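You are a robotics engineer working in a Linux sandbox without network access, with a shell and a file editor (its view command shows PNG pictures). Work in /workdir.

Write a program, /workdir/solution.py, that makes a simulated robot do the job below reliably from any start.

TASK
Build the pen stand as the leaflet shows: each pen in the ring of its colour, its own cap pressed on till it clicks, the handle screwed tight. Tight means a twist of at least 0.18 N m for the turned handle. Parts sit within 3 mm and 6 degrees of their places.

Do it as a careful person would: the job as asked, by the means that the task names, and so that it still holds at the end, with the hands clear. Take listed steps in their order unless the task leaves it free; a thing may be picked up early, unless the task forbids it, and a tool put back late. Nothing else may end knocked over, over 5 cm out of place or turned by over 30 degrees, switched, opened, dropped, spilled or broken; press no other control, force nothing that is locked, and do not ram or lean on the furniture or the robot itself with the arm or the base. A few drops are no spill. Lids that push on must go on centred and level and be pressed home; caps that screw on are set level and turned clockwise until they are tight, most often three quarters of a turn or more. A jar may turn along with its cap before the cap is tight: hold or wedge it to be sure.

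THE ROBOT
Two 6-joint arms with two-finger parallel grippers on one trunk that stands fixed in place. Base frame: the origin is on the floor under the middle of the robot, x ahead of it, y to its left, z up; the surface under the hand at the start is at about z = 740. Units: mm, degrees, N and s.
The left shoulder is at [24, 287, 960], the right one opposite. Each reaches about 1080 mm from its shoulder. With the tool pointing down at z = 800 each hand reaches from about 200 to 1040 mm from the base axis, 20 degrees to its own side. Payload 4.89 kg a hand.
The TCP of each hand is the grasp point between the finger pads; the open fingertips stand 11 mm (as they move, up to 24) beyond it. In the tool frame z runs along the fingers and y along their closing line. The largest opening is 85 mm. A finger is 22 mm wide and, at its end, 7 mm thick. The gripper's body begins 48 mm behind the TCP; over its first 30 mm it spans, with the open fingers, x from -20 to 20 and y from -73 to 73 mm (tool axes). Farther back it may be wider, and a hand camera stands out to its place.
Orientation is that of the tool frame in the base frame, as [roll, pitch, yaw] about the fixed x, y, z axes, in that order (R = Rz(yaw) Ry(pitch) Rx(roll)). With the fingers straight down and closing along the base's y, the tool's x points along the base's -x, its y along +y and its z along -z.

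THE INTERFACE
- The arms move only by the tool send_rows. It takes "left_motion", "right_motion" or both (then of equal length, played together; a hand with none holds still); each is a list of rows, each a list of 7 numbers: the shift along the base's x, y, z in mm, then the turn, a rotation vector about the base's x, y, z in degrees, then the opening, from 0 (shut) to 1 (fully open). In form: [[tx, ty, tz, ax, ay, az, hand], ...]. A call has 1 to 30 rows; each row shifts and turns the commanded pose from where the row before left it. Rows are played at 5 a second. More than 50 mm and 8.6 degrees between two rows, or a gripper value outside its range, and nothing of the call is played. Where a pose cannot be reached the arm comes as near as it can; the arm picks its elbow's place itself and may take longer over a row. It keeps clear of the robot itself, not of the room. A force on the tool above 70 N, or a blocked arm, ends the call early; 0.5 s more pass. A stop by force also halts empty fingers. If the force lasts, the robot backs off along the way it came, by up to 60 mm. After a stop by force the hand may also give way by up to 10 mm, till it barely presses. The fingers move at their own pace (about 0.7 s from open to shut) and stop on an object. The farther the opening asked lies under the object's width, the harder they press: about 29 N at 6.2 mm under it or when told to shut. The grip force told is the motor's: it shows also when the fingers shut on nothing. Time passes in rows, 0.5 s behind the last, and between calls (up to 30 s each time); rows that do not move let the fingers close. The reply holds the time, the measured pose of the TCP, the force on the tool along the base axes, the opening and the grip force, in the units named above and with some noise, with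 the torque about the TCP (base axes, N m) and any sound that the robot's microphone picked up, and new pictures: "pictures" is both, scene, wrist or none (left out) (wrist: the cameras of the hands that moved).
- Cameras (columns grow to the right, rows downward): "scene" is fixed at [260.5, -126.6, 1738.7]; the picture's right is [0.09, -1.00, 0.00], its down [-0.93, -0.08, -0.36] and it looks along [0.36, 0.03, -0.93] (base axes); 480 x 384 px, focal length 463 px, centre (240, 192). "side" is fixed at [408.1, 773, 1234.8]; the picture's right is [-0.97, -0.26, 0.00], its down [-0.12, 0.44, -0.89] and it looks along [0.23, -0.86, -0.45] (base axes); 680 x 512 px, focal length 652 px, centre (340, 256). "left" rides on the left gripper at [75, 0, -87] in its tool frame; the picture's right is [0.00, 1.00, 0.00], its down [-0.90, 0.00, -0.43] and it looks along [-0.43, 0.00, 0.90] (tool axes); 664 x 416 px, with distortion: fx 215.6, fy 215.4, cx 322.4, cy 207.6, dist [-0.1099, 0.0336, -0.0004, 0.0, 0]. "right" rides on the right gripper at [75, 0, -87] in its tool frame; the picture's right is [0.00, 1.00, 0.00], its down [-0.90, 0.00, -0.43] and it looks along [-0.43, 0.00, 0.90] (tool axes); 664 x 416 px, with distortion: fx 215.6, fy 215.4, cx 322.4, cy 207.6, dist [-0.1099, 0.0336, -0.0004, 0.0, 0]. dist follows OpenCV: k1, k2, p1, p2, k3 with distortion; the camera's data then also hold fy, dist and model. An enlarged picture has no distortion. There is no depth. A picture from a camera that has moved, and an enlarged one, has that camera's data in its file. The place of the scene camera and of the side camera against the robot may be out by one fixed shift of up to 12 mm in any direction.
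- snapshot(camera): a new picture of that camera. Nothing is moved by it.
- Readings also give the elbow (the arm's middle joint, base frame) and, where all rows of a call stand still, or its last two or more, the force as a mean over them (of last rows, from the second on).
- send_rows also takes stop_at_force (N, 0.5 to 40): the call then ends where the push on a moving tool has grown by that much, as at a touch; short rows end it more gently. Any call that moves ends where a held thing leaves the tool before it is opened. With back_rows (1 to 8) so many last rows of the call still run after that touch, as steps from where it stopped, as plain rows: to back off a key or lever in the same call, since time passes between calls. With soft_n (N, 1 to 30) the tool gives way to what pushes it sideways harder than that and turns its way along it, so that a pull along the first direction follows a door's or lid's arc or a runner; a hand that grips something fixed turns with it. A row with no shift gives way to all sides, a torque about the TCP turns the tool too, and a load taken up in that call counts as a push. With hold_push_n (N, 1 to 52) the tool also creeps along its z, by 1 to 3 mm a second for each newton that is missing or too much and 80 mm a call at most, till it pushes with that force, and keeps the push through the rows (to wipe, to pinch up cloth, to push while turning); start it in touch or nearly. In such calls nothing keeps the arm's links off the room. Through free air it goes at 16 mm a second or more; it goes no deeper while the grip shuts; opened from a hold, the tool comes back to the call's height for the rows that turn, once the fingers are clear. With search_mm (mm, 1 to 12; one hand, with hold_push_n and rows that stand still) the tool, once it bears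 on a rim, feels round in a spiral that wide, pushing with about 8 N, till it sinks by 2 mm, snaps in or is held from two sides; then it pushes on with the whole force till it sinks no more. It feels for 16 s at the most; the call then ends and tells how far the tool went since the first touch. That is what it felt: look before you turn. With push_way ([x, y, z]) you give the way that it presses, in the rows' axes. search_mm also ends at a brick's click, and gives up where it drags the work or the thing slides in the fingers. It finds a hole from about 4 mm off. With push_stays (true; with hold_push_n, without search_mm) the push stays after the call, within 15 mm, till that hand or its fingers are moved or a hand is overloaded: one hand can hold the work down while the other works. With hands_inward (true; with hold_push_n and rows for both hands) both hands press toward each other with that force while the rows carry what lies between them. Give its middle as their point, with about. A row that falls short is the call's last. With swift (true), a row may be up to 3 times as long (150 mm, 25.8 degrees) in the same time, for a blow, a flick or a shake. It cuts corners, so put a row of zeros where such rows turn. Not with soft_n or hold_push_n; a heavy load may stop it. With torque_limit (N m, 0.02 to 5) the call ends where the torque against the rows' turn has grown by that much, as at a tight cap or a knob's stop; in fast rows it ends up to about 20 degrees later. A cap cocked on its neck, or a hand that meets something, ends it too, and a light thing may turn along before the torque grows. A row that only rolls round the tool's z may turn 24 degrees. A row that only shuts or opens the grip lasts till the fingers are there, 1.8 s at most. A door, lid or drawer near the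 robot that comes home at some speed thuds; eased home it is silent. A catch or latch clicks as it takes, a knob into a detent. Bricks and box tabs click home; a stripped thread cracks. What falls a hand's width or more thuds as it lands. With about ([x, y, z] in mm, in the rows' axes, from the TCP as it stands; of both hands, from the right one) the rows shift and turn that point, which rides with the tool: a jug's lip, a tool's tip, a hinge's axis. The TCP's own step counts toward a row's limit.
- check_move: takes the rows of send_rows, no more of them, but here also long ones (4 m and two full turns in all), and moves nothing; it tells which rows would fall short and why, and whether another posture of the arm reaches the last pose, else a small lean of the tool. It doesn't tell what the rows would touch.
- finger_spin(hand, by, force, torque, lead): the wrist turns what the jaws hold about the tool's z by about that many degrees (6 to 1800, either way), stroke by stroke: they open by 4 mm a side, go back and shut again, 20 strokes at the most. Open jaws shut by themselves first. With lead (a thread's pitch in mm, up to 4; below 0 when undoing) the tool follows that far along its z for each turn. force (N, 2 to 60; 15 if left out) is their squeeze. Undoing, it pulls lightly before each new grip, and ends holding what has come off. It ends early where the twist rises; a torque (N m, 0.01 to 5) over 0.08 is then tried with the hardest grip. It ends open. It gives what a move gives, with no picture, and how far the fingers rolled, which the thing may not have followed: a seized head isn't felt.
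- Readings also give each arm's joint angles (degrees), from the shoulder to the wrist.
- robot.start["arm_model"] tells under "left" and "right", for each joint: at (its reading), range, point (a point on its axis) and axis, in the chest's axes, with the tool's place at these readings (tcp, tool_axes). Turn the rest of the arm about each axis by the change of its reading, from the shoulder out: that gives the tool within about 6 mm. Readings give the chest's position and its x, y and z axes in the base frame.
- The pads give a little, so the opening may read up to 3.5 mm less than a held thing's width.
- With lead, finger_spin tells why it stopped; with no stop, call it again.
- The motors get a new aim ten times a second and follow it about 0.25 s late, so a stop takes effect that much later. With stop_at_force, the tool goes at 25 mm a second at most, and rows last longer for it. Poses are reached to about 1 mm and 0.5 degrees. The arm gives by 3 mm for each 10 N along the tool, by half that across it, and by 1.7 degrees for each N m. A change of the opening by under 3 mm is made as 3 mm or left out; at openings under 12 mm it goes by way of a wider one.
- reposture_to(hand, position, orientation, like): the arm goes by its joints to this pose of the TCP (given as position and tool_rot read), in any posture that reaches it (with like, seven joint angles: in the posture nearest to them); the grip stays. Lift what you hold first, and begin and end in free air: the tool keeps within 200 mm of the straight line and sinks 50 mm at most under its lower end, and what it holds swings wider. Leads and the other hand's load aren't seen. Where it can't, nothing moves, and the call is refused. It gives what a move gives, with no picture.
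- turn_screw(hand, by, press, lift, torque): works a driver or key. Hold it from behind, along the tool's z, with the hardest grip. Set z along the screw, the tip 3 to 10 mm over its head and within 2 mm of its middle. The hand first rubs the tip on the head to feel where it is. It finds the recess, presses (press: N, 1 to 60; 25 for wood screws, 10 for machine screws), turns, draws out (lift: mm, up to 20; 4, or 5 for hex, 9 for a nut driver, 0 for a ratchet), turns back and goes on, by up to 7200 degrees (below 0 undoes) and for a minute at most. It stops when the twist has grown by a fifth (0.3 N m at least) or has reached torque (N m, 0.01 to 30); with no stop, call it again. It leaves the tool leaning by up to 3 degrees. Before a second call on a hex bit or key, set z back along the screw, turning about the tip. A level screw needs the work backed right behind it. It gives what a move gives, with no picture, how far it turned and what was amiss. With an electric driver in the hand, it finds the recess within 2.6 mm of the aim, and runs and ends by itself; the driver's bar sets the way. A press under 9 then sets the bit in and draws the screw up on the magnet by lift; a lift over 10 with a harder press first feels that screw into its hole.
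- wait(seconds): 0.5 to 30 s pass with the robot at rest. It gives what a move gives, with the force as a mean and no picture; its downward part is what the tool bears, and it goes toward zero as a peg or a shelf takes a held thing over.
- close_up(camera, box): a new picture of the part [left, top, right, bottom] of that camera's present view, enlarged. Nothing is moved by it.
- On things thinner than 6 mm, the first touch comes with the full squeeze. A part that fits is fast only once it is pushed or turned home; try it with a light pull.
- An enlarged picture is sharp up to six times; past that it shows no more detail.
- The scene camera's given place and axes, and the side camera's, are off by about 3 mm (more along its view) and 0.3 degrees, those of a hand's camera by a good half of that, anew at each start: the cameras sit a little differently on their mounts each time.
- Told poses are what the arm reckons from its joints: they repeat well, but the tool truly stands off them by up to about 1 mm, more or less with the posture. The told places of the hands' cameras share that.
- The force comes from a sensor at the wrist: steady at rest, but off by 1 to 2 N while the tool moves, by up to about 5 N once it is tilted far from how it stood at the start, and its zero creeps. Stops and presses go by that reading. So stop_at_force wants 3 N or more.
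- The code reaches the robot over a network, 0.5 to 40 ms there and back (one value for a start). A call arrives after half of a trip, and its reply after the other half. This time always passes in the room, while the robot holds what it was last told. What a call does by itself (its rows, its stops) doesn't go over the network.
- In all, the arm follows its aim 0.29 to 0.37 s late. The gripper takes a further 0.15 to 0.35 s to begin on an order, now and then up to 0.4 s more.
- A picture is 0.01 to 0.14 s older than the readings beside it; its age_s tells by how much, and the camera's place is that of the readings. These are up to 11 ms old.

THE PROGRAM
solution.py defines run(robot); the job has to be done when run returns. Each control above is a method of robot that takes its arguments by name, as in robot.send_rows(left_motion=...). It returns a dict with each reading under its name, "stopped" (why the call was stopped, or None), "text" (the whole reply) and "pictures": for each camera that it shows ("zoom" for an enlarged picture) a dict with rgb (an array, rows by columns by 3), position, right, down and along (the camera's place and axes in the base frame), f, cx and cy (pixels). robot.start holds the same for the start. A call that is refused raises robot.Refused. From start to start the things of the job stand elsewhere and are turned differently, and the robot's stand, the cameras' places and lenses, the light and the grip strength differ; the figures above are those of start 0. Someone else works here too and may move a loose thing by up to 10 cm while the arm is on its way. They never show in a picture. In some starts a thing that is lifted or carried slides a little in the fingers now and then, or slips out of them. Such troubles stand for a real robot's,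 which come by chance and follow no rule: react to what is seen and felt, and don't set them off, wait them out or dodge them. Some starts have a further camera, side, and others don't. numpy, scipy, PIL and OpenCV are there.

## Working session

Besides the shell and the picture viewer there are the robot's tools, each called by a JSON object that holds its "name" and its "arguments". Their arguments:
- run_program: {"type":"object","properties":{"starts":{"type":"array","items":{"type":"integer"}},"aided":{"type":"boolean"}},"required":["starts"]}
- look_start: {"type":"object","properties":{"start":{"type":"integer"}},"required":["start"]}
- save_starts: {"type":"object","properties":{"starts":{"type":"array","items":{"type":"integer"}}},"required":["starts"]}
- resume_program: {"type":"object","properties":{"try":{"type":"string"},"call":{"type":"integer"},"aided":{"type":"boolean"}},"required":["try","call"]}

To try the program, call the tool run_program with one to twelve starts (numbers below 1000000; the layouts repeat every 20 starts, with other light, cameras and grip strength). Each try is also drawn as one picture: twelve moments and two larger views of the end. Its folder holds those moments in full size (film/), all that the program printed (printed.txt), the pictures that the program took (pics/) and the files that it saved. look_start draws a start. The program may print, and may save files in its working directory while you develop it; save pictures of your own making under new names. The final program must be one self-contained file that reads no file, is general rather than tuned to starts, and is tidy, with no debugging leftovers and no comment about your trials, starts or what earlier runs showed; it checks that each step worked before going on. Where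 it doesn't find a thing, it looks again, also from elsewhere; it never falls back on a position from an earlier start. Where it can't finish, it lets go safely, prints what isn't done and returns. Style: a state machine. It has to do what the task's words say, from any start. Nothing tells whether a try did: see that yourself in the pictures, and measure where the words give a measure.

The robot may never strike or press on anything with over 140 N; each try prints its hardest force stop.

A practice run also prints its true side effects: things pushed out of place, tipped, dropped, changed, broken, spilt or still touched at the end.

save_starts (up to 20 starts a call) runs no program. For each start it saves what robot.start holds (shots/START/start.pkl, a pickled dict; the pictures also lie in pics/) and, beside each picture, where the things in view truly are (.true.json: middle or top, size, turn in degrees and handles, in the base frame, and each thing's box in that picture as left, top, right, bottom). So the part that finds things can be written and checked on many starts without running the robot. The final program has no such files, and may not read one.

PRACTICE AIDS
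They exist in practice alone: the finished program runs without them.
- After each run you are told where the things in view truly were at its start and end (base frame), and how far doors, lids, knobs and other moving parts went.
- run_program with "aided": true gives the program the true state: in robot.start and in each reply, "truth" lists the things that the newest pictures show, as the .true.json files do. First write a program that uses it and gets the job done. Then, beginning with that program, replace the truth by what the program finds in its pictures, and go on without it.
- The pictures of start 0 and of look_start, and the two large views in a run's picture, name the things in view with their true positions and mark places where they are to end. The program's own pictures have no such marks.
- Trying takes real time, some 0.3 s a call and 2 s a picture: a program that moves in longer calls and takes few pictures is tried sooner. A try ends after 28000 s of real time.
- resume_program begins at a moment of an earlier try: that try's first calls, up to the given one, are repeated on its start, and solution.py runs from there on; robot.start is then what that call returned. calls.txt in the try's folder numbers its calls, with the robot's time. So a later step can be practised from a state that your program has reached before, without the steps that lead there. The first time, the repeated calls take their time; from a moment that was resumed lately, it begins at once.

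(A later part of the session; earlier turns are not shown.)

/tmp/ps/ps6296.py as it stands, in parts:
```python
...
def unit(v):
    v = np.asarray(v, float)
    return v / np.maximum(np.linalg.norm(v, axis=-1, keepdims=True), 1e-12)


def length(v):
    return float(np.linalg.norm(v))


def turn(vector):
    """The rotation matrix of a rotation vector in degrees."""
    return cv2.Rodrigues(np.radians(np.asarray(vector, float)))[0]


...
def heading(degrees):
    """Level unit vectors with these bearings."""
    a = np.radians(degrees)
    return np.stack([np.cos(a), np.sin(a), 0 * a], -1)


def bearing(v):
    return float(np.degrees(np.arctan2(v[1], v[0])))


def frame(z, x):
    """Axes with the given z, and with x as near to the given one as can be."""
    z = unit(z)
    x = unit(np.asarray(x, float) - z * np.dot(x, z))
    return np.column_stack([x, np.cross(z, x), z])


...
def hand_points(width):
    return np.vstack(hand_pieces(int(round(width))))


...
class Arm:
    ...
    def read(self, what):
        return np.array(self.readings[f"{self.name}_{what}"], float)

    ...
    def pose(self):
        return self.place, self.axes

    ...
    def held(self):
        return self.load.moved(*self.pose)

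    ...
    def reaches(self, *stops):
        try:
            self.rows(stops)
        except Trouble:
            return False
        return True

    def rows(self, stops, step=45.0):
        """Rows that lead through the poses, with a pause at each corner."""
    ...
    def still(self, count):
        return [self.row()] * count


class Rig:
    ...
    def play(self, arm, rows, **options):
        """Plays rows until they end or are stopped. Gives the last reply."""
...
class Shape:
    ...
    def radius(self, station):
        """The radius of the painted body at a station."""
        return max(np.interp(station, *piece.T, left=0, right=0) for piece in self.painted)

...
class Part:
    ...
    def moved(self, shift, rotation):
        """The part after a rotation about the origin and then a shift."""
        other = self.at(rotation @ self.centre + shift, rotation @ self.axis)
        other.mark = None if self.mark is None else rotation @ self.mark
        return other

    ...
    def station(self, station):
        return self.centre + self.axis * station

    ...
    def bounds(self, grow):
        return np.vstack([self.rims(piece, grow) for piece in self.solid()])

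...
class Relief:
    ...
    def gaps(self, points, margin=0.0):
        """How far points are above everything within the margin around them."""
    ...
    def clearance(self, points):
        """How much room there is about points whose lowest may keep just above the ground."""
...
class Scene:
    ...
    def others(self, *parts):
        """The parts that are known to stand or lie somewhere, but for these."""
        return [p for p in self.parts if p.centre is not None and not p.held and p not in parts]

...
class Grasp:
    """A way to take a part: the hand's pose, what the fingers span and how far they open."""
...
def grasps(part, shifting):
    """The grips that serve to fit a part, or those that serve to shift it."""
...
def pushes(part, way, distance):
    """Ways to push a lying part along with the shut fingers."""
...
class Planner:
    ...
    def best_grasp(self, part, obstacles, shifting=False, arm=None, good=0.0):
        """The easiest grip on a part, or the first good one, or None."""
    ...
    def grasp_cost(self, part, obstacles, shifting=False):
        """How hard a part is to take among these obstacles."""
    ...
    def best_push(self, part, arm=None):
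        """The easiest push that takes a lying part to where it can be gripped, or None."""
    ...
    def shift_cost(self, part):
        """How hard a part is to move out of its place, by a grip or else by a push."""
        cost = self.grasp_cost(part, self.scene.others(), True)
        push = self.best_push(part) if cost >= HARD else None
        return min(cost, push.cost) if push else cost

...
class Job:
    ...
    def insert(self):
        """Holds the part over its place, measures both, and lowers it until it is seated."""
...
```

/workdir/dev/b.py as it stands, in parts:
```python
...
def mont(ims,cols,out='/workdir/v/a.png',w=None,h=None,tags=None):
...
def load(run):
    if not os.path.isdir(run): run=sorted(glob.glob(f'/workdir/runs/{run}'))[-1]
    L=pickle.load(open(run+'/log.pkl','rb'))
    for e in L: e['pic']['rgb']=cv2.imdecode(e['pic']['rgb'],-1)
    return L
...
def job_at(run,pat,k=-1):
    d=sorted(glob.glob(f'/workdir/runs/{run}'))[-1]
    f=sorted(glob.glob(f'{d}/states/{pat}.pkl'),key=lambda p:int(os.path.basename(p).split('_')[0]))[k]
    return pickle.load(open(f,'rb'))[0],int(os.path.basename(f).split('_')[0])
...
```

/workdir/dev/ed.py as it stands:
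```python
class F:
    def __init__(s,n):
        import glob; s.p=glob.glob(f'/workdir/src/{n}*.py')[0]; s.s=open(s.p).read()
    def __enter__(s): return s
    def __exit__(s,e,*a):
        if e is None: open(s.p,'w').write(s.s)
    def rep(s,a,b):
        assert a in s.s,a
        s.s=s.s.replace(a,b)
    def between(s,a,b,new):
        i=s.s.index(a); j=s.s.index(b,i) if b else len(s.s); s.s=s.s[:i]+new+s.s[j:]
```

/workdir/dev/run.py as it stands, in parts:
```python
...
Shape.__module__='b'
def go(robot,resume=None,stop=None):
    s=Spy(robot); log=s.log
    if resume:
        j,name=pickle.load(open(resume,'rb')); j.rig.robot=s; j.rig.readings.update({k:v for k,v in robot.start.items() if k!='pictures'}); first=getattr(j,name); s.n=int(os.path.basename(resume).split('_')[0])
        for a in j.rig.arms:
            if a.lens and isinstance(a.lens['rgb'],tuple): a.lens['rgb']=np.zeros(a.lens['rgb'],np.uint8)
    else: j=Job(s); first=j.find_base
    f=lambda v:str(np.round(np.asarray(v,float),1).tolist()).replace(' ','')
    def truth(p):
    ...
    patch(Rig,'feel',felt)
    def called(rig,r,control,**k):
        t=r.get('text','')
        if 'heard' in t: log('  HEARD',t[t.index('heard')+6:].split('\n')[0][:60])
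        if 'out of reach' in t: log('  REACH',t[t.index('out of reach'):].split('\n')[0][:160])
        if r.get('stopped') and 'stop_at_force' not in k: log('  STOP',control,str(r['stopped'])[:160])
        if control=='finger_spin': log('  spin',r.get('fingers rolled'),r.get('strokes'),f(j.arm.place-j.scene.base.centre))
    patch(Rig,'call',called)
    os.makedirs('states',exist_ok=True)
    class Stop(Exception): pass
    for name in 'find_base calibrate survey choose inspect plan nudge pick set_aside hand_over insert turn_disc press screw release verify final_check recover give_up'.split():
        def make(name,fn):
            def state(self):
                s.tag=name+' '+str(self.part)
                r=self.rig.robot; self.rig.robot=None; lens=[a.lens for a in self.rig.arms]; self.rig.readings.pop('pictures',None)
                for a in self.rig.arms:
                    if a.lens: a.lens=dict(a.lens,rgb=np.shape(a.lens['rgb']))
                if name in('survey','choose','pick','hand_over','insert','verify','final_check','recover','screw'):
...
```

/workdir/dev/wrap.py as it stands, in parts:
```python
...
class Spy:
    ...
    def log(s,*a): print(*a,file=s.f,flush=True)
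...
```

```bash
cd /workdir; grep -A14 "inspect green cap #394" runs/025_start110/dev.txt | cut -c1-170; cd dev; cat > t24.py <<'E'
from b import *
import time
for run,pat in (('025_start118','58_pick'),('025_start110','511_pick')):
    j,n=job_at(run,pat); sc=j.scene; p=j.part; print(p,p.centre-sc.base.centre,p.axis)
    for a in (None,j.arm):
        t=time.time(); pu=j.planner.best_push(p,a); print(pu and (pu.cost,pu.shift,pu.start[1][:,2]),time.time()-t)
    part=p; obstacles=sc.others(p)
    relief=sc.relief(part.centre,330,1.0,obstacles)
    spine = part.station(np.linspace(part.shape.top + 6, part.shape.foot - 6, 9)[:, None])
    for side in (0,180,90,270):
        way=heading(bearing(part.axis)+side); o=[]
        for distance in(25,45,70,100):
            steps = way * np.linspace(0, distance, 16)[:, None, None]
            g=relief.gaps(spine + steps[1:], 5.0).min()
            if g<part.shape.radius(0)-4: o.append('blocked'); break
            o.append('%.1f'%j.planner.grasp_cost(part.moved(way*distance,np.eye(3)),obstacles,True))
            o.append('(%.1f)'%min(q.cost+ROOM_COSTS[relief.clearance(np.vstack(q.start[0]+hand_points(0)@q.start[1].T+steps[::3]))] for q in pushes(part,way,distance)))
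        print(side,*o)
E
python t24.py
```

```text
inspect green cap #394 t719 r565
  study False 2 err [-44.0,83.1,1.6] 178deg  hollow [11.5,-9.0]
  study False 3 err [-44.0,83.1,1.6] 178deg  hollow [11.5,-9.0]
  study True 4 err [-0.5,-0.1,0.5] 180deg  hollow [11.3,-9.0]
pick green cap #403 t738 r577
  shift [0.6,-0.8,0.0] cost 0.1 open 29.2 tilt 0
hand_over green cap #408 t748 r582
  load True q0.74 d [-0.8,-0.0,-0.8] 1deg before err [0.6,0.6,-0.8] 72deg after err [0.6,0.6,0.3] 72deg  hollow [-9.0,-0.2]
insert green cap #419 t770 r597
  load True q0.83 d [-0.5,-0.0,0.3] 0deg before err [-0.5,0.1,0.8] 1deg after err [0.0,0.1,0.5] 1deg 
  feel True [0.2,-0.1,10.7] F [-0.4,-0.1,0.9]
press green cap #426 t782 r608
  HEARD  snap
verify green cap #430 t788 r615
inspect blue cap #433 t790 r617
red cap [-19.83 123.27 -16.4 ] [ 0.11  0.99 -0.  ]
(np.float64(15.583430562859078), array([ 8.29, 73.53,  0.  ]), array([-0.24,  0.03, -0.97])) 13.08126425743103
(np.float64(15.583430562859078), array([ 8.29, 73.53,  0.  ]), array([-0.24,  0.03, -0.97])) 11.149170875549316
0 11.5 (12.7) 7.5 (13.1) 4.0 (13.6) 4.0 (14.2)
180 inf (11.5) blocked
90 blocked
270 10.0 (inf) 4.9 (inf) blocked
pink cap [ 79.24 168.3  -16.4 ] [ 0.95 -0.32  0.  ]
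None 0.6069843769073486
None 0.5849459171295166
0 blocked
180 1.5 (inf) 2.3 (inf) 0.0 (inf) 0.0 (inf)
90 0.0 (inf) 0.0 (inf) 0.0 (inf) 0.0 (inf)
270 blocked
```

```bash
cd /workdir/dev; cat > e1.py <<'E'
from ed import F
with F(60) as f:
    f.rep('''        cost += 3 + distance / 50 + 3 * (abs(way @ part.axis) < 0.5) + 0.3 * (1 + axes[0, 0])
        yield Push(cost, (place, axes), way * (distance + 4))
''','''        cost += 3 + distance / 50 + 3 * (abs(way @ part.axis) < 0.5) + 0.3 * (1 + axes[0, 0])
        side = np.cross(UP, way) * (np.max((tips - middle) @ np.cross(UP, way)) - 1)
        for aside in (0, 1, -1):
            yield Push(cost + 1.5 * abs(aside), (place + side * aside, axes), way * (distance + 4))
''')
    f.between('''                for push in pushes(part, way, distance) if''','    def shift_cost(','''                options += [push._replace(cost=push.cost + after / 2)
                            for push in pushes(part, way, distance) if after < HARD]
                if after < EASY / 2:
                    break
        best, least = None, np.inf
        for cost, (place, axes), shift in sorted(options, key=lambda push: push.cost):
            if cost < least:
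                points = hand_points(0) @ axes.T + np.linspace(place, place + shift, 6)[:, None]
                cost += ROOM_COSTS[relief.clearance(np.vstack(points))]
            if cost < least and (arm is None or arm.reaches((place + UP * 100, axes),
                                                            (place + shift, axes))):
                best, least = Push(cost, (place, axes), shift), cost
        return best

''')
E
python e1.py; python t24.py | grep -E "float|None|cap"; cat > ../solution.py <<'E'
import sys; sys.path.insert(0,'/workdir/dev')
from run import go
def run(robot): go(robot,resume='/workdir/runs/023_start18/states/548_choose.pkl')
E
grep -n "548" ../runs/023_start18/calls.txt | head -3
```

```text
red cap [-19.83 123.27 -16.4 ] [ 0.11  0.99 -0.  ]
(np.float64(15.583430562859078), array([ 8.29, 73.53,  0.  ]), array([-0.24,  0.03, -0.97])) 14.095421075820923
(np.float64(15.583430562859078), array([ 8.29, 73.53,  0.  ]), array([-0.24,  0.03, -0.97])) 15.209540605545044
pink cap [ 79.24 168.3  -16.4 ] [ 0.95 -0.32  0.  ]
(np.float64(13.966414853906315), array([-27.43,   9.41,   0.  ]), array([ 0.,  0., -1.])) 0.8926317691802979
(np.float64(13.966414853906315), array([-27.43,   9.41,   0.  ]), array([ 0.,  0., -1.])) 0.778693675994873
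300:300 548.8 s send_rows
548:548 963.5 s close_up
```

{"name": "resume_program", "arguments": {"try": "023_start18", "call": 548, "aided": true}}

```text
start 18: the program ran to its end; ended at 1269 s after 101 calls; force stops 0; side effects: none; picture: runs/026_start18/film.png
truly, at the start (base frame, mm): wooden sleeve middle [481.0, -260.0, 751.0], turned 85.0 degrees; clear guide disc middle [658.0, 295.0, 761.0], turned -60.0 degrees; red paint pen middle [545.0, 139.0, 812.0], turned -90.0 degrees; orange paint pen middle [725.0, 115.0, 812.0], turned -90.0 degrees; yellow paint pen middle [545.0, 280.0, 812.0], turned -90.0 degrees; green paint pen middle [670.0, 115.0, 812.0], turned -90.0 degrees; blue paint pen middle [545.0, 186.0, 812.0], turned -90.0 degrees; purple paint pen middle [545.0, 92.0, 812.0], turned -90.0 degrees; pink paint pen middle [545.0, 233.0, 812.0], turned -90.0 degrees; red pen cap middle [580.0, 102.0, 759.0], turned -6.0 degrees; orange pen cap middle [691.0, -352.0, 759.0], turned -66.0 degrees; yellow pen cap middle [779.0, -289.0, 748.0], turned -173.0 degrees; green pen cap middle [477.0, -346.0, 748.0], turned 168.0 degrees; blue pen cap middle [684.0, -255.0, 759.0], turned -90.0 degrees; purple pen cap middle [602.0, -301.0, 759.0], turned -85.0 degrees; pink pen cap middle [492.0, 120.0, 755.0], turned 112.0 degrees
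truly, at the end (base frame, mm): wooden sleeve middle [600.0, -20.0, 795.0], turned 107.0 degrees; clear guide disc middle [600.0, -20.0, 825.0], turned -39.0 degrees; red paint pen middle [551.0, -20.0, 824.0], turned -30.0 degrees; orange paint pen middle [569.0, -59.0, 824.0], turned -120.0 degrees; yellow paint pen middle [612.0, -69.0, 824.0], turned -30.0 degrees; green paint pen middle [645.0, -42.0, 824.0], turned -81.0 degrees; blue paint pen middle [645.0, 2.0, 824.0], turned -91.0 degrees; purple paint pen middle [611.0, 29.0, 824.0], turned -100.0 degrees; pink paint pen middle [569.0, 20.0, 824.0], turned -60.0 degrees; red pen cap middle [551.0, -20.0, 872.0], turned -47.0 degrees; orange pen cap middle [569.0, -59.0, 872.0], turned -179.0 degrees; yellow pen cap middle [612.0, -69.0, 872.0], turned 36.0 degrees; green pen cap middle [645.0, -42.0, 872.0], turned -32.0 degrees; blue pen cap middle [645.0, 2.0, 872.0], turned -179.0 degrees; purple pen cap middle [611.0, 29.0, 872.0], turned 179.0 degrees; pink pen cap middle [569.0, 20.0, 872.0], turned -18.0 degrees
the red cap is in its place
the handle is in its place
the pen stand is built
```

```bash
cd /workdir; head -30 runs/026_start18/dev.txt | cut -c1-170
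```

```text
inspect red cap SHIFT #548 t964 r9
  study True 2 err [-0.1,0.2,0.9] 0deg  hollow [15.8,-0.6]
nudge red cap SHIFT #553 t985 r27
  feel False [0.5,0.0,1.7] F [-0.9,-2.2,5.0]
inspect red cap SHIFT #558 t1006 r40
  study True 2 err [0.3,0.1,0.9] 0deg  hollow [17.0,0.1]
pick red cap SHIFT #564 t1016 r57
  shift [0.2,0.4,0.0] cost 16.8 open 45.4 tilt 15
set_aside red cap SHIFT #570 t1038 r66
  feel True [0.4,0.9,4.7] F [-1.1,-0.3,0.3]
inspect red cap #575 t1046 r72
  study True 2 err [0.3,-0.3,0.9] 0deg  hollow [15.1,-0.0]
pick red cap #579 t1054 r78
  shift [0.2,-0.8,0.0] cost 0.3 open 29.2 tilt 0
hand_over red cap #584 t1067 r85
  load True q0.69 d [-0.6,-0.0,-1.0] 1deg before err [-0.2,-0.7,0.2] 20deg after err [-0.2,-0.4,1.3] 19deg  hollow [-9.0,0.0]
  feel False [1.5,-0.1,0.1] F [-0.9,1.0,0.2]
insert red cap #595 t1086 r100
  load True q0.95 d [0.7,-0.6,0.0] 0deg before err [0.3,0.1,0.4] 1deg after err [-0.4,-0.5,0.4] 1deg 
  feel True [1.0,-0.1,12.5] F [1.0,1.0,1.1]
press red cap #602 t1097 r113
  HEARD  snap
verify red cap #606 t1103 r119
inspect handle #609 t1104 r121
  study True 2  
pick handle #613 t1110 r125
  shift [0.2,0.2,0.0] cost 0.1 open 27.8 tilt 2
hand_over handle #618 t1119 r130
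  load True q0.83 d [1.6,-0.1,-0.7] 0deg before  after  
insert handle #628 t1138 r145
```

```bash
cd /workdir; grep -n "nudge" runs/026_start18/trace.txt | cut -c1-420; cd dev; python - <<'E'
from b import *
j,n=job_at('026_start18','564_pick'); print(j.part.centre-j.scene.base.centre,j.part.axis,j.push)
j,n=job_at('026_start18','548_choose'); p=j.scene.steps[3][0]; print(p.centre-j.scene.base.centre,p.axis,j.scene.base.centre)
E
```

```text
[-27.6  143.35 -16.39] [-0.13  0.99  0.  ] None
[-19.5  122.31 -16.39] [0.11 0.99 0.  ] [599.91 -20.28 776.3 ]
```

```bash
cd /workdir; head -30 runs/026_start18/trace.txt | cut -c1-300; cd dev; python - <<'E'
from b import *
L=load('026_start18')
mont([e['pic']['rgb'] for e in L[:6]],3,w=440,tags=[e['n'] for e in L[:6]])
E
```

```text
549 t974.6 send r 9 [18.3,-320.6,4.3] o27.6  -> [590.1,-300.5,991.4] F [-0.9,1.9,-0.4] w 28.0  
550 t979.6 send l 19 [-35.6,-124.3,-139.6] o85.0  -> [554.4,136.6,850.5] F [-0.9,-1.2,0.6] w 85.1  
552 t984.7 send l 21 [150.7,16.1,-20.0] o85.0  -> [704.4,152.4,830.5] F [-1.2,-0.4,-1.4] w 85.1  
554 t996.2 send l 12 [-121.9,-77.6,75.0] o0.0  -> [582.9,74.8,905.5] F [-0.3,0.2,-0.3] w 0.0  
555 t997.8 send l 5 [-0.4,-0.0,-92.0] o0.0  -> [582.2,74.8,813.3] F [-1.5,-0.5,0.7] w 0.0  
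556 t1000.8 send l 12 [0.3,-0.0,-29.8] o0.0 {'stop_at_force': 5.0} -> [583.0,74.8,785.2] F [-0.9,-2.2,5.0] w 0.0  
557 t1003.9 send l 12 [3.2,28.8,1.0] o0.0 {'stop_at_force': 5.0} -> [586.0,103.6,784.9] F [-0.9,-0.5,-0.1] w 0.0  
558 t1005.5 send l 5 [-0.3,-3.0,35.0] o0.0  -> [586.1,100.4,820.2] F [-0.7,0.3,-1.0] w 0.0  
559 t1009.1 send l 2 [0.0,0.0,12.3] o85.0  -> [585.9,100.5,832.5] F [-1.2,-0.3,-0.8] w 84.8  
560 t1010.5 send l 4 [45.5,69.4,4.7] o85.0  -> [631.1,170.0,836.7] F [-1.0,-0.1,0.5] w 84.8  
562 t1014.4 send l 15 [65.4,-105.8,49.9] o85.0  -> [696.1,64.0,886.7] F [-0.5,-1.0,-1.0] w 84.8  
563 t1015.7 send l 3 [0.4,0.2,-48.8] o85.0  -> [696.6,64.0,837.8] F [-0.2,-1.3,-1.1] w 84.8  
565 t1029.7 send l 11 [-106.0,61.8,87.6] o45.4  -> [590.4,126.2,925.2] F [-0.6,-0.8,-0.4] w 45.9  
566 t1031.5 send l 6 [0.2,-0.4,-123.4] o45.4  -> [591.1,125.9,802.3] F [-0.6,-0.7,-0.5] w 45.9  
568 t1034.3 send l 10 [-6.1,-0.5,-22.3] o45.4 {'stop_at_force': 5.0} -> [584.5,125.7,779.8] F [-0.7,-0.8,-0.8] w 45.9  
569 t1036.3 send l 2 [0.0,0.0,0.0] o0.0  -> [584.6,125.7,779.8] F [-0.6,-0.8,-0.7] w 41.2  
570 t1037.7 send l 4 [0.0,0.0,32.0] o0.0  -> [584.7,125.9,812.4] F [-0.3,-0.3,-1.3] w 41.2  
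571 t1039.9 send l 6 [37.3,25.9,4.4] o0.0  -> [622.6,151.8,816.6] F [-1.2,-1.0,-0.7] w 41.2  
572 t1040.9 send l 2 [-0.6,-0.0,-20.8] o0.0  -> [621.5,151.3,795.8] F [-0.7,-0.8,-0.8] w 41.2  
573 t1043.2 send l 9 [0.5,0.5,-21.0] o0.0 {'stop_at_force': 4} -> [622.4,152.7,779.5] F [-1.1,-0.3,0.3] w 41.2 stopped in row 9 (left hand): the force on the tool changed by as much 
574 t1044.7 send l 2 [0.0,0.0,0.0] o53.2  -> [622.4,152.7,779.5] F [-1.5,-0.3,-0.3] w 53.2  
575 t1046.1 send l 4 [9.7,1.4,36.7] o53.2  -> [631.9,154.0,816.4] F [-1.0,-0.8,-1.2] w 53.2  
576 t1049.1 send l 9 [15.5,34.1,29.2] o85.0  -> [646.9,188.4,844.9] F [-1.6,-0.2,-0.3] w 85.1  
578 t1054.2 send l 21 [13.4,0.7,-6.6] o85.0  -> [661.1,187.9,839.1] F [-1.2,-1.4,-0.8] w 85.1  
580 t1060.7 send l 27 [-52.1,-25.9,-32.1] o29.2  -> [609.4,161.6,808.4] F [-0.4,-0.6,-0.2] w 29.7  
582 t1064.1 send l 13 [-0.3,-0.3,-30.0] o29.2 {'stop_at_force': 5.0} -> [609.5,162.0,777.8] F [-0.8,-0.8,-0.3] w 29.7  
583 t1065.5 send l 2 [0.0,0.0,0.0] o0.0  -> [609.5,162.0,777.8] F [-0.6,-0.7,-0.4] w 17.6  
584 t1067.0 send l 4 [0.0,0.0,32.0] o0.0  -> [609.2,162.0,810.1] F [-0.8,0.0,-0.8] w 17.6  
585 t1069.9 send l 11 [-199.3,-161.0,6.0] o0.0  -> [409.9,0.7,816.4] F [-0.6,0.6,-0.5] w 17.6  
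586 t1071.1 send l 3 [-0.0,0.3,-33.0] o0.0  -> [409.9,1.6,782.5] F [-0.7,-0.3,-0.6] w 17.6  
```

View /workdir/v/a.png

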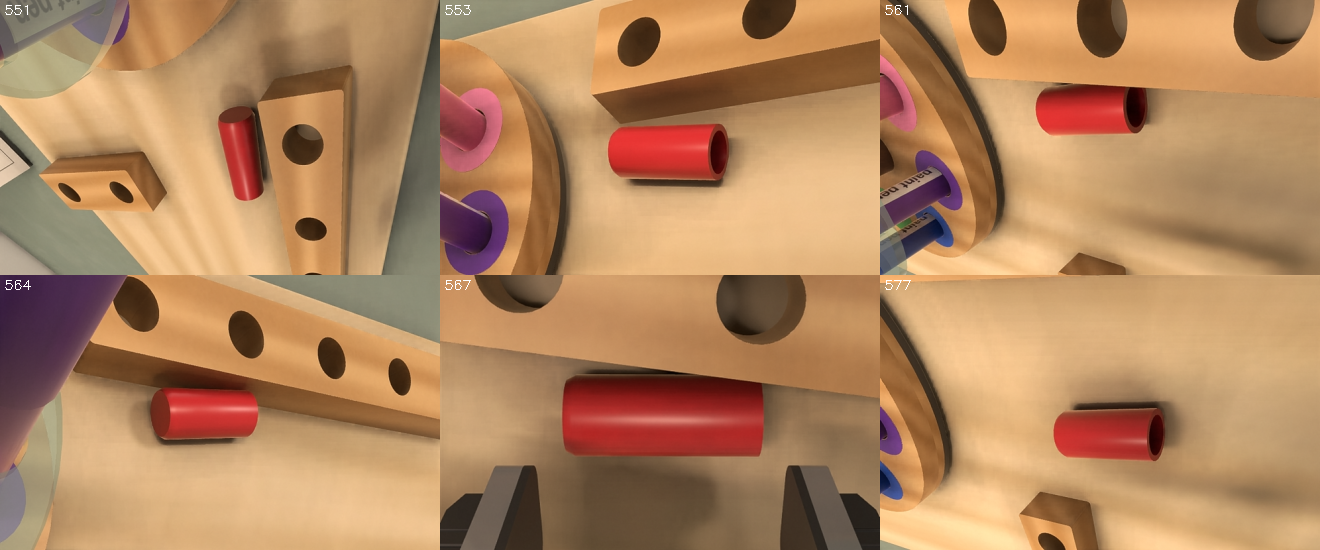

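```bash
cd /workdir/dev; cat > e1.py <<'E'
from ed import F
with F(60) as f:
    f.between('''    for roll, flip, shift, depth in itertools.product(''','def grasps(','''    for roll, skew, flip, shift, depth in itertools.product(
            (0, -15, 15, -30, 30), (0, -10, 10), (1, -1), (0, -6, 6, -9, 9), (6, 3, 0)):
        z = turn(part.axis * roll) @ down
        axes = frame(z, flip * np.cross(turn(z * skew) @ part.axis, z))
        cost = (1.5 + abs(roll) / 15 + abs(skew) / 6 + abs(shift) / 4 + (6 - depth) / 3
                + 0.3 * (1 + axes[0, 0]))
        tip = part.centre + z * depth + axes[:, 0] * shift
        yield Grasp(cost, part, tip, axes, np.ptp(part.bounds(0) @ axes[:, 1]))


''')
with F(30) as f:
    f.rep('''            if abs(self.load.axis[1]) < 0.5:
                self.load.axis = unit(self.load.axis * [1, 0, 1])
''','''            endways = abs(self.load.axis[1]) > 0.5
            self.load.axis = unit(self.load.axis * ([0, 1, 0] if endways else [1, 0, 1]))
''')
E
python e1.py; cat > t25.py <<'E'
from b import *
import time
for run,pat in (('026_start18','564_pick'),('025_start118','58_pick'),('025_start110','511_pick'),('026_start18','548_choose')):
    j,n=job_at(run,pat); sc=j.scene; p=j.part if 'pick' in pat else sc.steps[3][0]; t=time.time()
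    g=j.planner.best_grasp(p,sc.others(p),True); print(p,g and (g.cost,g.width,g.opening,g.pose[1][:,2]),time.time()-t)
E
python t25.py; cd ../runs; grep -H -B1 "left the tool" 02*/trace.txt | cut -c1-230 | grep -v "^--" | head -40
```

```text
red cap (np.float64(6.916997145221908), np.float64(42.616698517664105), np.float64(54.616698517664105), array([-0.,  0., -1.])) 1.801208734512329
red cap (np.float64(8.93891866404101), np.float64(42.60592774267215), np.float64(54.60592774267215), array([-0.26,  0.03, -0.97])) 2.046473503112793
pink cap (np.float64(5.420075733350458), np.float64(42.61669851766419), np.float64(54.61669851766419), array([ 0., -0., -1.])) 0.9301121234893799
red cap (np.float64(13.791699229595316), np.float64(40.400000000000034), np.float64(52.400000000000034), array([ 0.5 , -0.05, -0.87])) 3.154665470123291
020_start1/trace.txt-58 t92.3 send r 4 [0.0,0.0,32.0] o0.0  -> [519.6,-163.5,799.7] F [0.0,0.8,-0.4] w 24.0  
020_start1/trace.txt:59 t95.4 send r 18 [-60.4,173.9,-16.7] o0.0  -> [478.6,-46.3,788.3] F [-0.8,0.7,-0.5] w 0.0 stopped in row 12 (right hand): the held thing left the tool; the comm 
021_start4/trace.txt-215 t365.6 send l 2 [0.0,0.0,4.4] o0.0  -> [495.4,286.8,881.3] F [0.3,0.0,-0.3] w 15.6  
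021_start4/trace.txt:216 t367.6 send l 9 [100.8,-184.5,113.4] o0.0  -> [577.1,136.1,974.5] F [0.8,0.2,-0.1] w 0.0 stopped in row 7 (left hand): the held thing left the tool; the comman 
022_start19/trace.txt-61 t93.7 send r 4 [-0.0,0.0,32.0] o0.0  -> [623.3,-111.7,829.3] F [0.3,0.3,-0.1] w 22.7  
022_start19/trace.txt:62 t95.3 send r 3 [0.0,0.0,78.6] o0.0  -> [623.5,-112.0,908.2] F [0.3,0.0,0.0] w 0.0 stopped in row 3 (right hand): the held thing left the tool; the comma heard: thud
022_start19/trace.txt-530 t874.9 send r 2 [0.0,0.0,0.0] o0.0  -> [501.8,-70.3,779.5] F [-0.2,0.7,0.2] w 17.6  
022_start19/trace.txt:531 t876.5 send r 4 [0.0,0.0,32.0] o0.0  -> [501.3,-70.4,812.2] F [0.0,0.5,-0.6] w 0.0 stopped in row 4 (right hand): the held thing left the tool; the comma 
023_start11/trace.txt-81 t127.7 send l 2 [0.0,0.0,0.0] o0.0  -> [777.6,408.9,784.1] F [0.4,-0.1,0.2] w 27.6  
023_start11/trace.txt:82 t129.2 send l 4 [0.0,-0.0,32.0] o0.0  -> [777.9,408.9,816.5] F [0.2,0.0,-0.1] w 0.0 stopped in row 4 (left hand): the held thing left the tool; the comman 
023_start14/trace.txt-527 t939.6 send l 15 [180.0,216.7,163.9] o33.5  -> [690.8,359.0,991.2] F [-1.9,-1.4,0.2] w 33.1  
023_start14/trace.txt:528 t941.5 send r 5 [0.0,0.0,147.2] o0.0  -> [509.9,60.8,946.0] F [-1.4,0.9,-1.3] w 0.0 stopped in row 5 (right hand): the held thing left the tool; the comma heard: thud
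023_start14/trace.txt-595 t1050.6 send r 2 [0.0,0.0,0.0] o0.0  -> [852.0,-222.9,779.3] F [-1.1,0.3,-0.2] w 15.6  
023_start14/trace.txt:596 t1052.0 send r 4 [0.0,0.0,32.0] o0.0  -> [852.0,-223.0,811.3] F [-1.1,0.7,-1.0] w 0.0 stopped in row 4 (right hand): the held thing left the tool; the comma 
023_start4/trace.txt-85 t129.3 send l 4 [-0.0,0.0,32.0] o0.0  -> [666.1,380.6,815.6] F [0.2,0.2,-0.7] w 26.9  
023_start4/trace.txt:86 t131.1 send l 14 [-114.7,-299.5,103.6] o0.0  -> [661.1,368.3,919.3] F [-0.4,0.1,-0.1] w 0.0 stopped in row 6 (left hand): the held thing left the tool; the comman 
```

```bash
cd /workdir/dev; cat wrap.py | head -50; python - <<'E'
s=open('run.py').read()
s=s.replace("def go(robot,resume=None,stop=None):","def go(robot,resume=None,stop=None,drops=None,seed=0):")
s=s.replace("    os.makedirs('states',exist_ok=True)\n","""    if drops:
        rng=np.random.default_rng([seed,int(abs(robot.start['left_position'][0]*100)),int(robot.start['pictures']['scene']['rgb'].sum()%100003) if 'scene' in robot.start['pictures'] else 0])
        todo={str(n):rng.uniform(*r) for n,r,p in drops if rng.random()<p}; log('drops',{k:round(v) for k,v in todo.items()}); play=Rig.play
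        Job.TRIES_IN_ALL=60
        def dropping(rig,arm,rows,**o):
            k=str(j.part)
            if arm.load is not None and k in todo and not o and not j.shifting:
                d=np.cumsum([length(r[:3]) for r in rows])
                if d[-1]>todo[k]:
                    i=int(np.argmax(d>todo.pop(k))); w=(arm.width+14)/85
                    r=play(rig,arm,[list(x) for x in rows[:max(i-1,0)]]+[list(x[:6])+[w] for x in (rows+arm.still(3))[max(i-1,0):i+2]])
                    log('  DROP',k,f(arm.held().centre-j.scene.base.centre))
                    r=play(rig,arm,arm.still(2)); return dict(r,stopped='injected drop')
                todo[k]-=d[-1]
            return play(rig,arm,rows,**o)
        Rig.play=dropping
    os.makedirs('states',exist_ok=True)
""")
s+='''
def some(pen=.4,cap=.35,other=.5,far=0):
    return [('sleeve',(far*400,500),other),('disc',(far*450,550),other),('handle',(far*600,750),other)]+[(c+' pen',(far*300,380),pen) for c in COLOURS]+[(c+' cap',(far*600,700),cap) for c in COLOURS]
'''
open('run.py','w').write(s)
E
cat > ../solution.py <<'E'
import sys; sys.path.insert(0,'/workdir/dev')
from run import go,some
def run(robot): go(robot,drops=some())
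E
```

```text
"""dev: records pictures and calls"""
import pickle,time,json
class Spy:
    def __init__(s,robot):
        s.r=robot; s.start=robot.start; s.Refused=robot.Refused; s.pics=[]; s.n=0; s.f=open('dev.txt','w'); s.tr=open('trace.txt','w'); s.tag=''; s.truth={}; s.state={}; s.t0=time.time()
        s._take(robot.start)
    def log(s,*a): print(*a,file=s.f,flush=True)
    def _take(s,r):
        for t in r.get('truth') or []: s.truth[t['name']]=t
        s.state.update({k:v for k,v in r.items() if k not in('pictures','text','truth')})
    def __getattr__(s,name):
        fn=getattr(s.r,name)
        def call(**k):
            r=fn(**k); s.n+=1; s._take(r)
            if name not in('snapshot','close_up'):
                import numpy as np
                f=lambda v:str(np.round(np.asarray(v,float),1).tolist()).replace(' ','')
                h='left' if 'left_motion' in k else 'right' if 'right_motion' in k else k.get('hand','left'); m=k.get(h+'_motion')
                t=r.get('text','')
                print(s.n,'t%.1f'%r['t'],name[:4],h[0],*([len(m),f(np.sum(m,0)[:3]),'o%.1f'%(m[-1][6]*85)] if m else []),{a:b for a,b in k.items() if 'motion' not in a and a!='hand'} or '','->',f(r[h+'_position']),'F',f(r[h+'_force']),'w',r[h+'_grip_width'],str(r.get('stopped') or '')[:70],t[t.index('heard'):].split('\n')[0] if 'heard' in t else '',file=s.tr,flush=True)
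            for c,p in (r.get('pictures') or {}).items():
                import cv2
                q=dict(p); q['rgb']=cv2.imencode('.png',p['rgb'],[cv2.IMWRITE_PNG_COMPRESSION,1])[1]
                s.pics.append(dict(n=s.n,cam=k.get('camera',c),pic=q,tag=s.tag,truth=dict(s.truth),state=dict(s.state)))
            return r
        return call
    def save(s): pickle.dump(s.pics,open('log.pkl','wb'))
```

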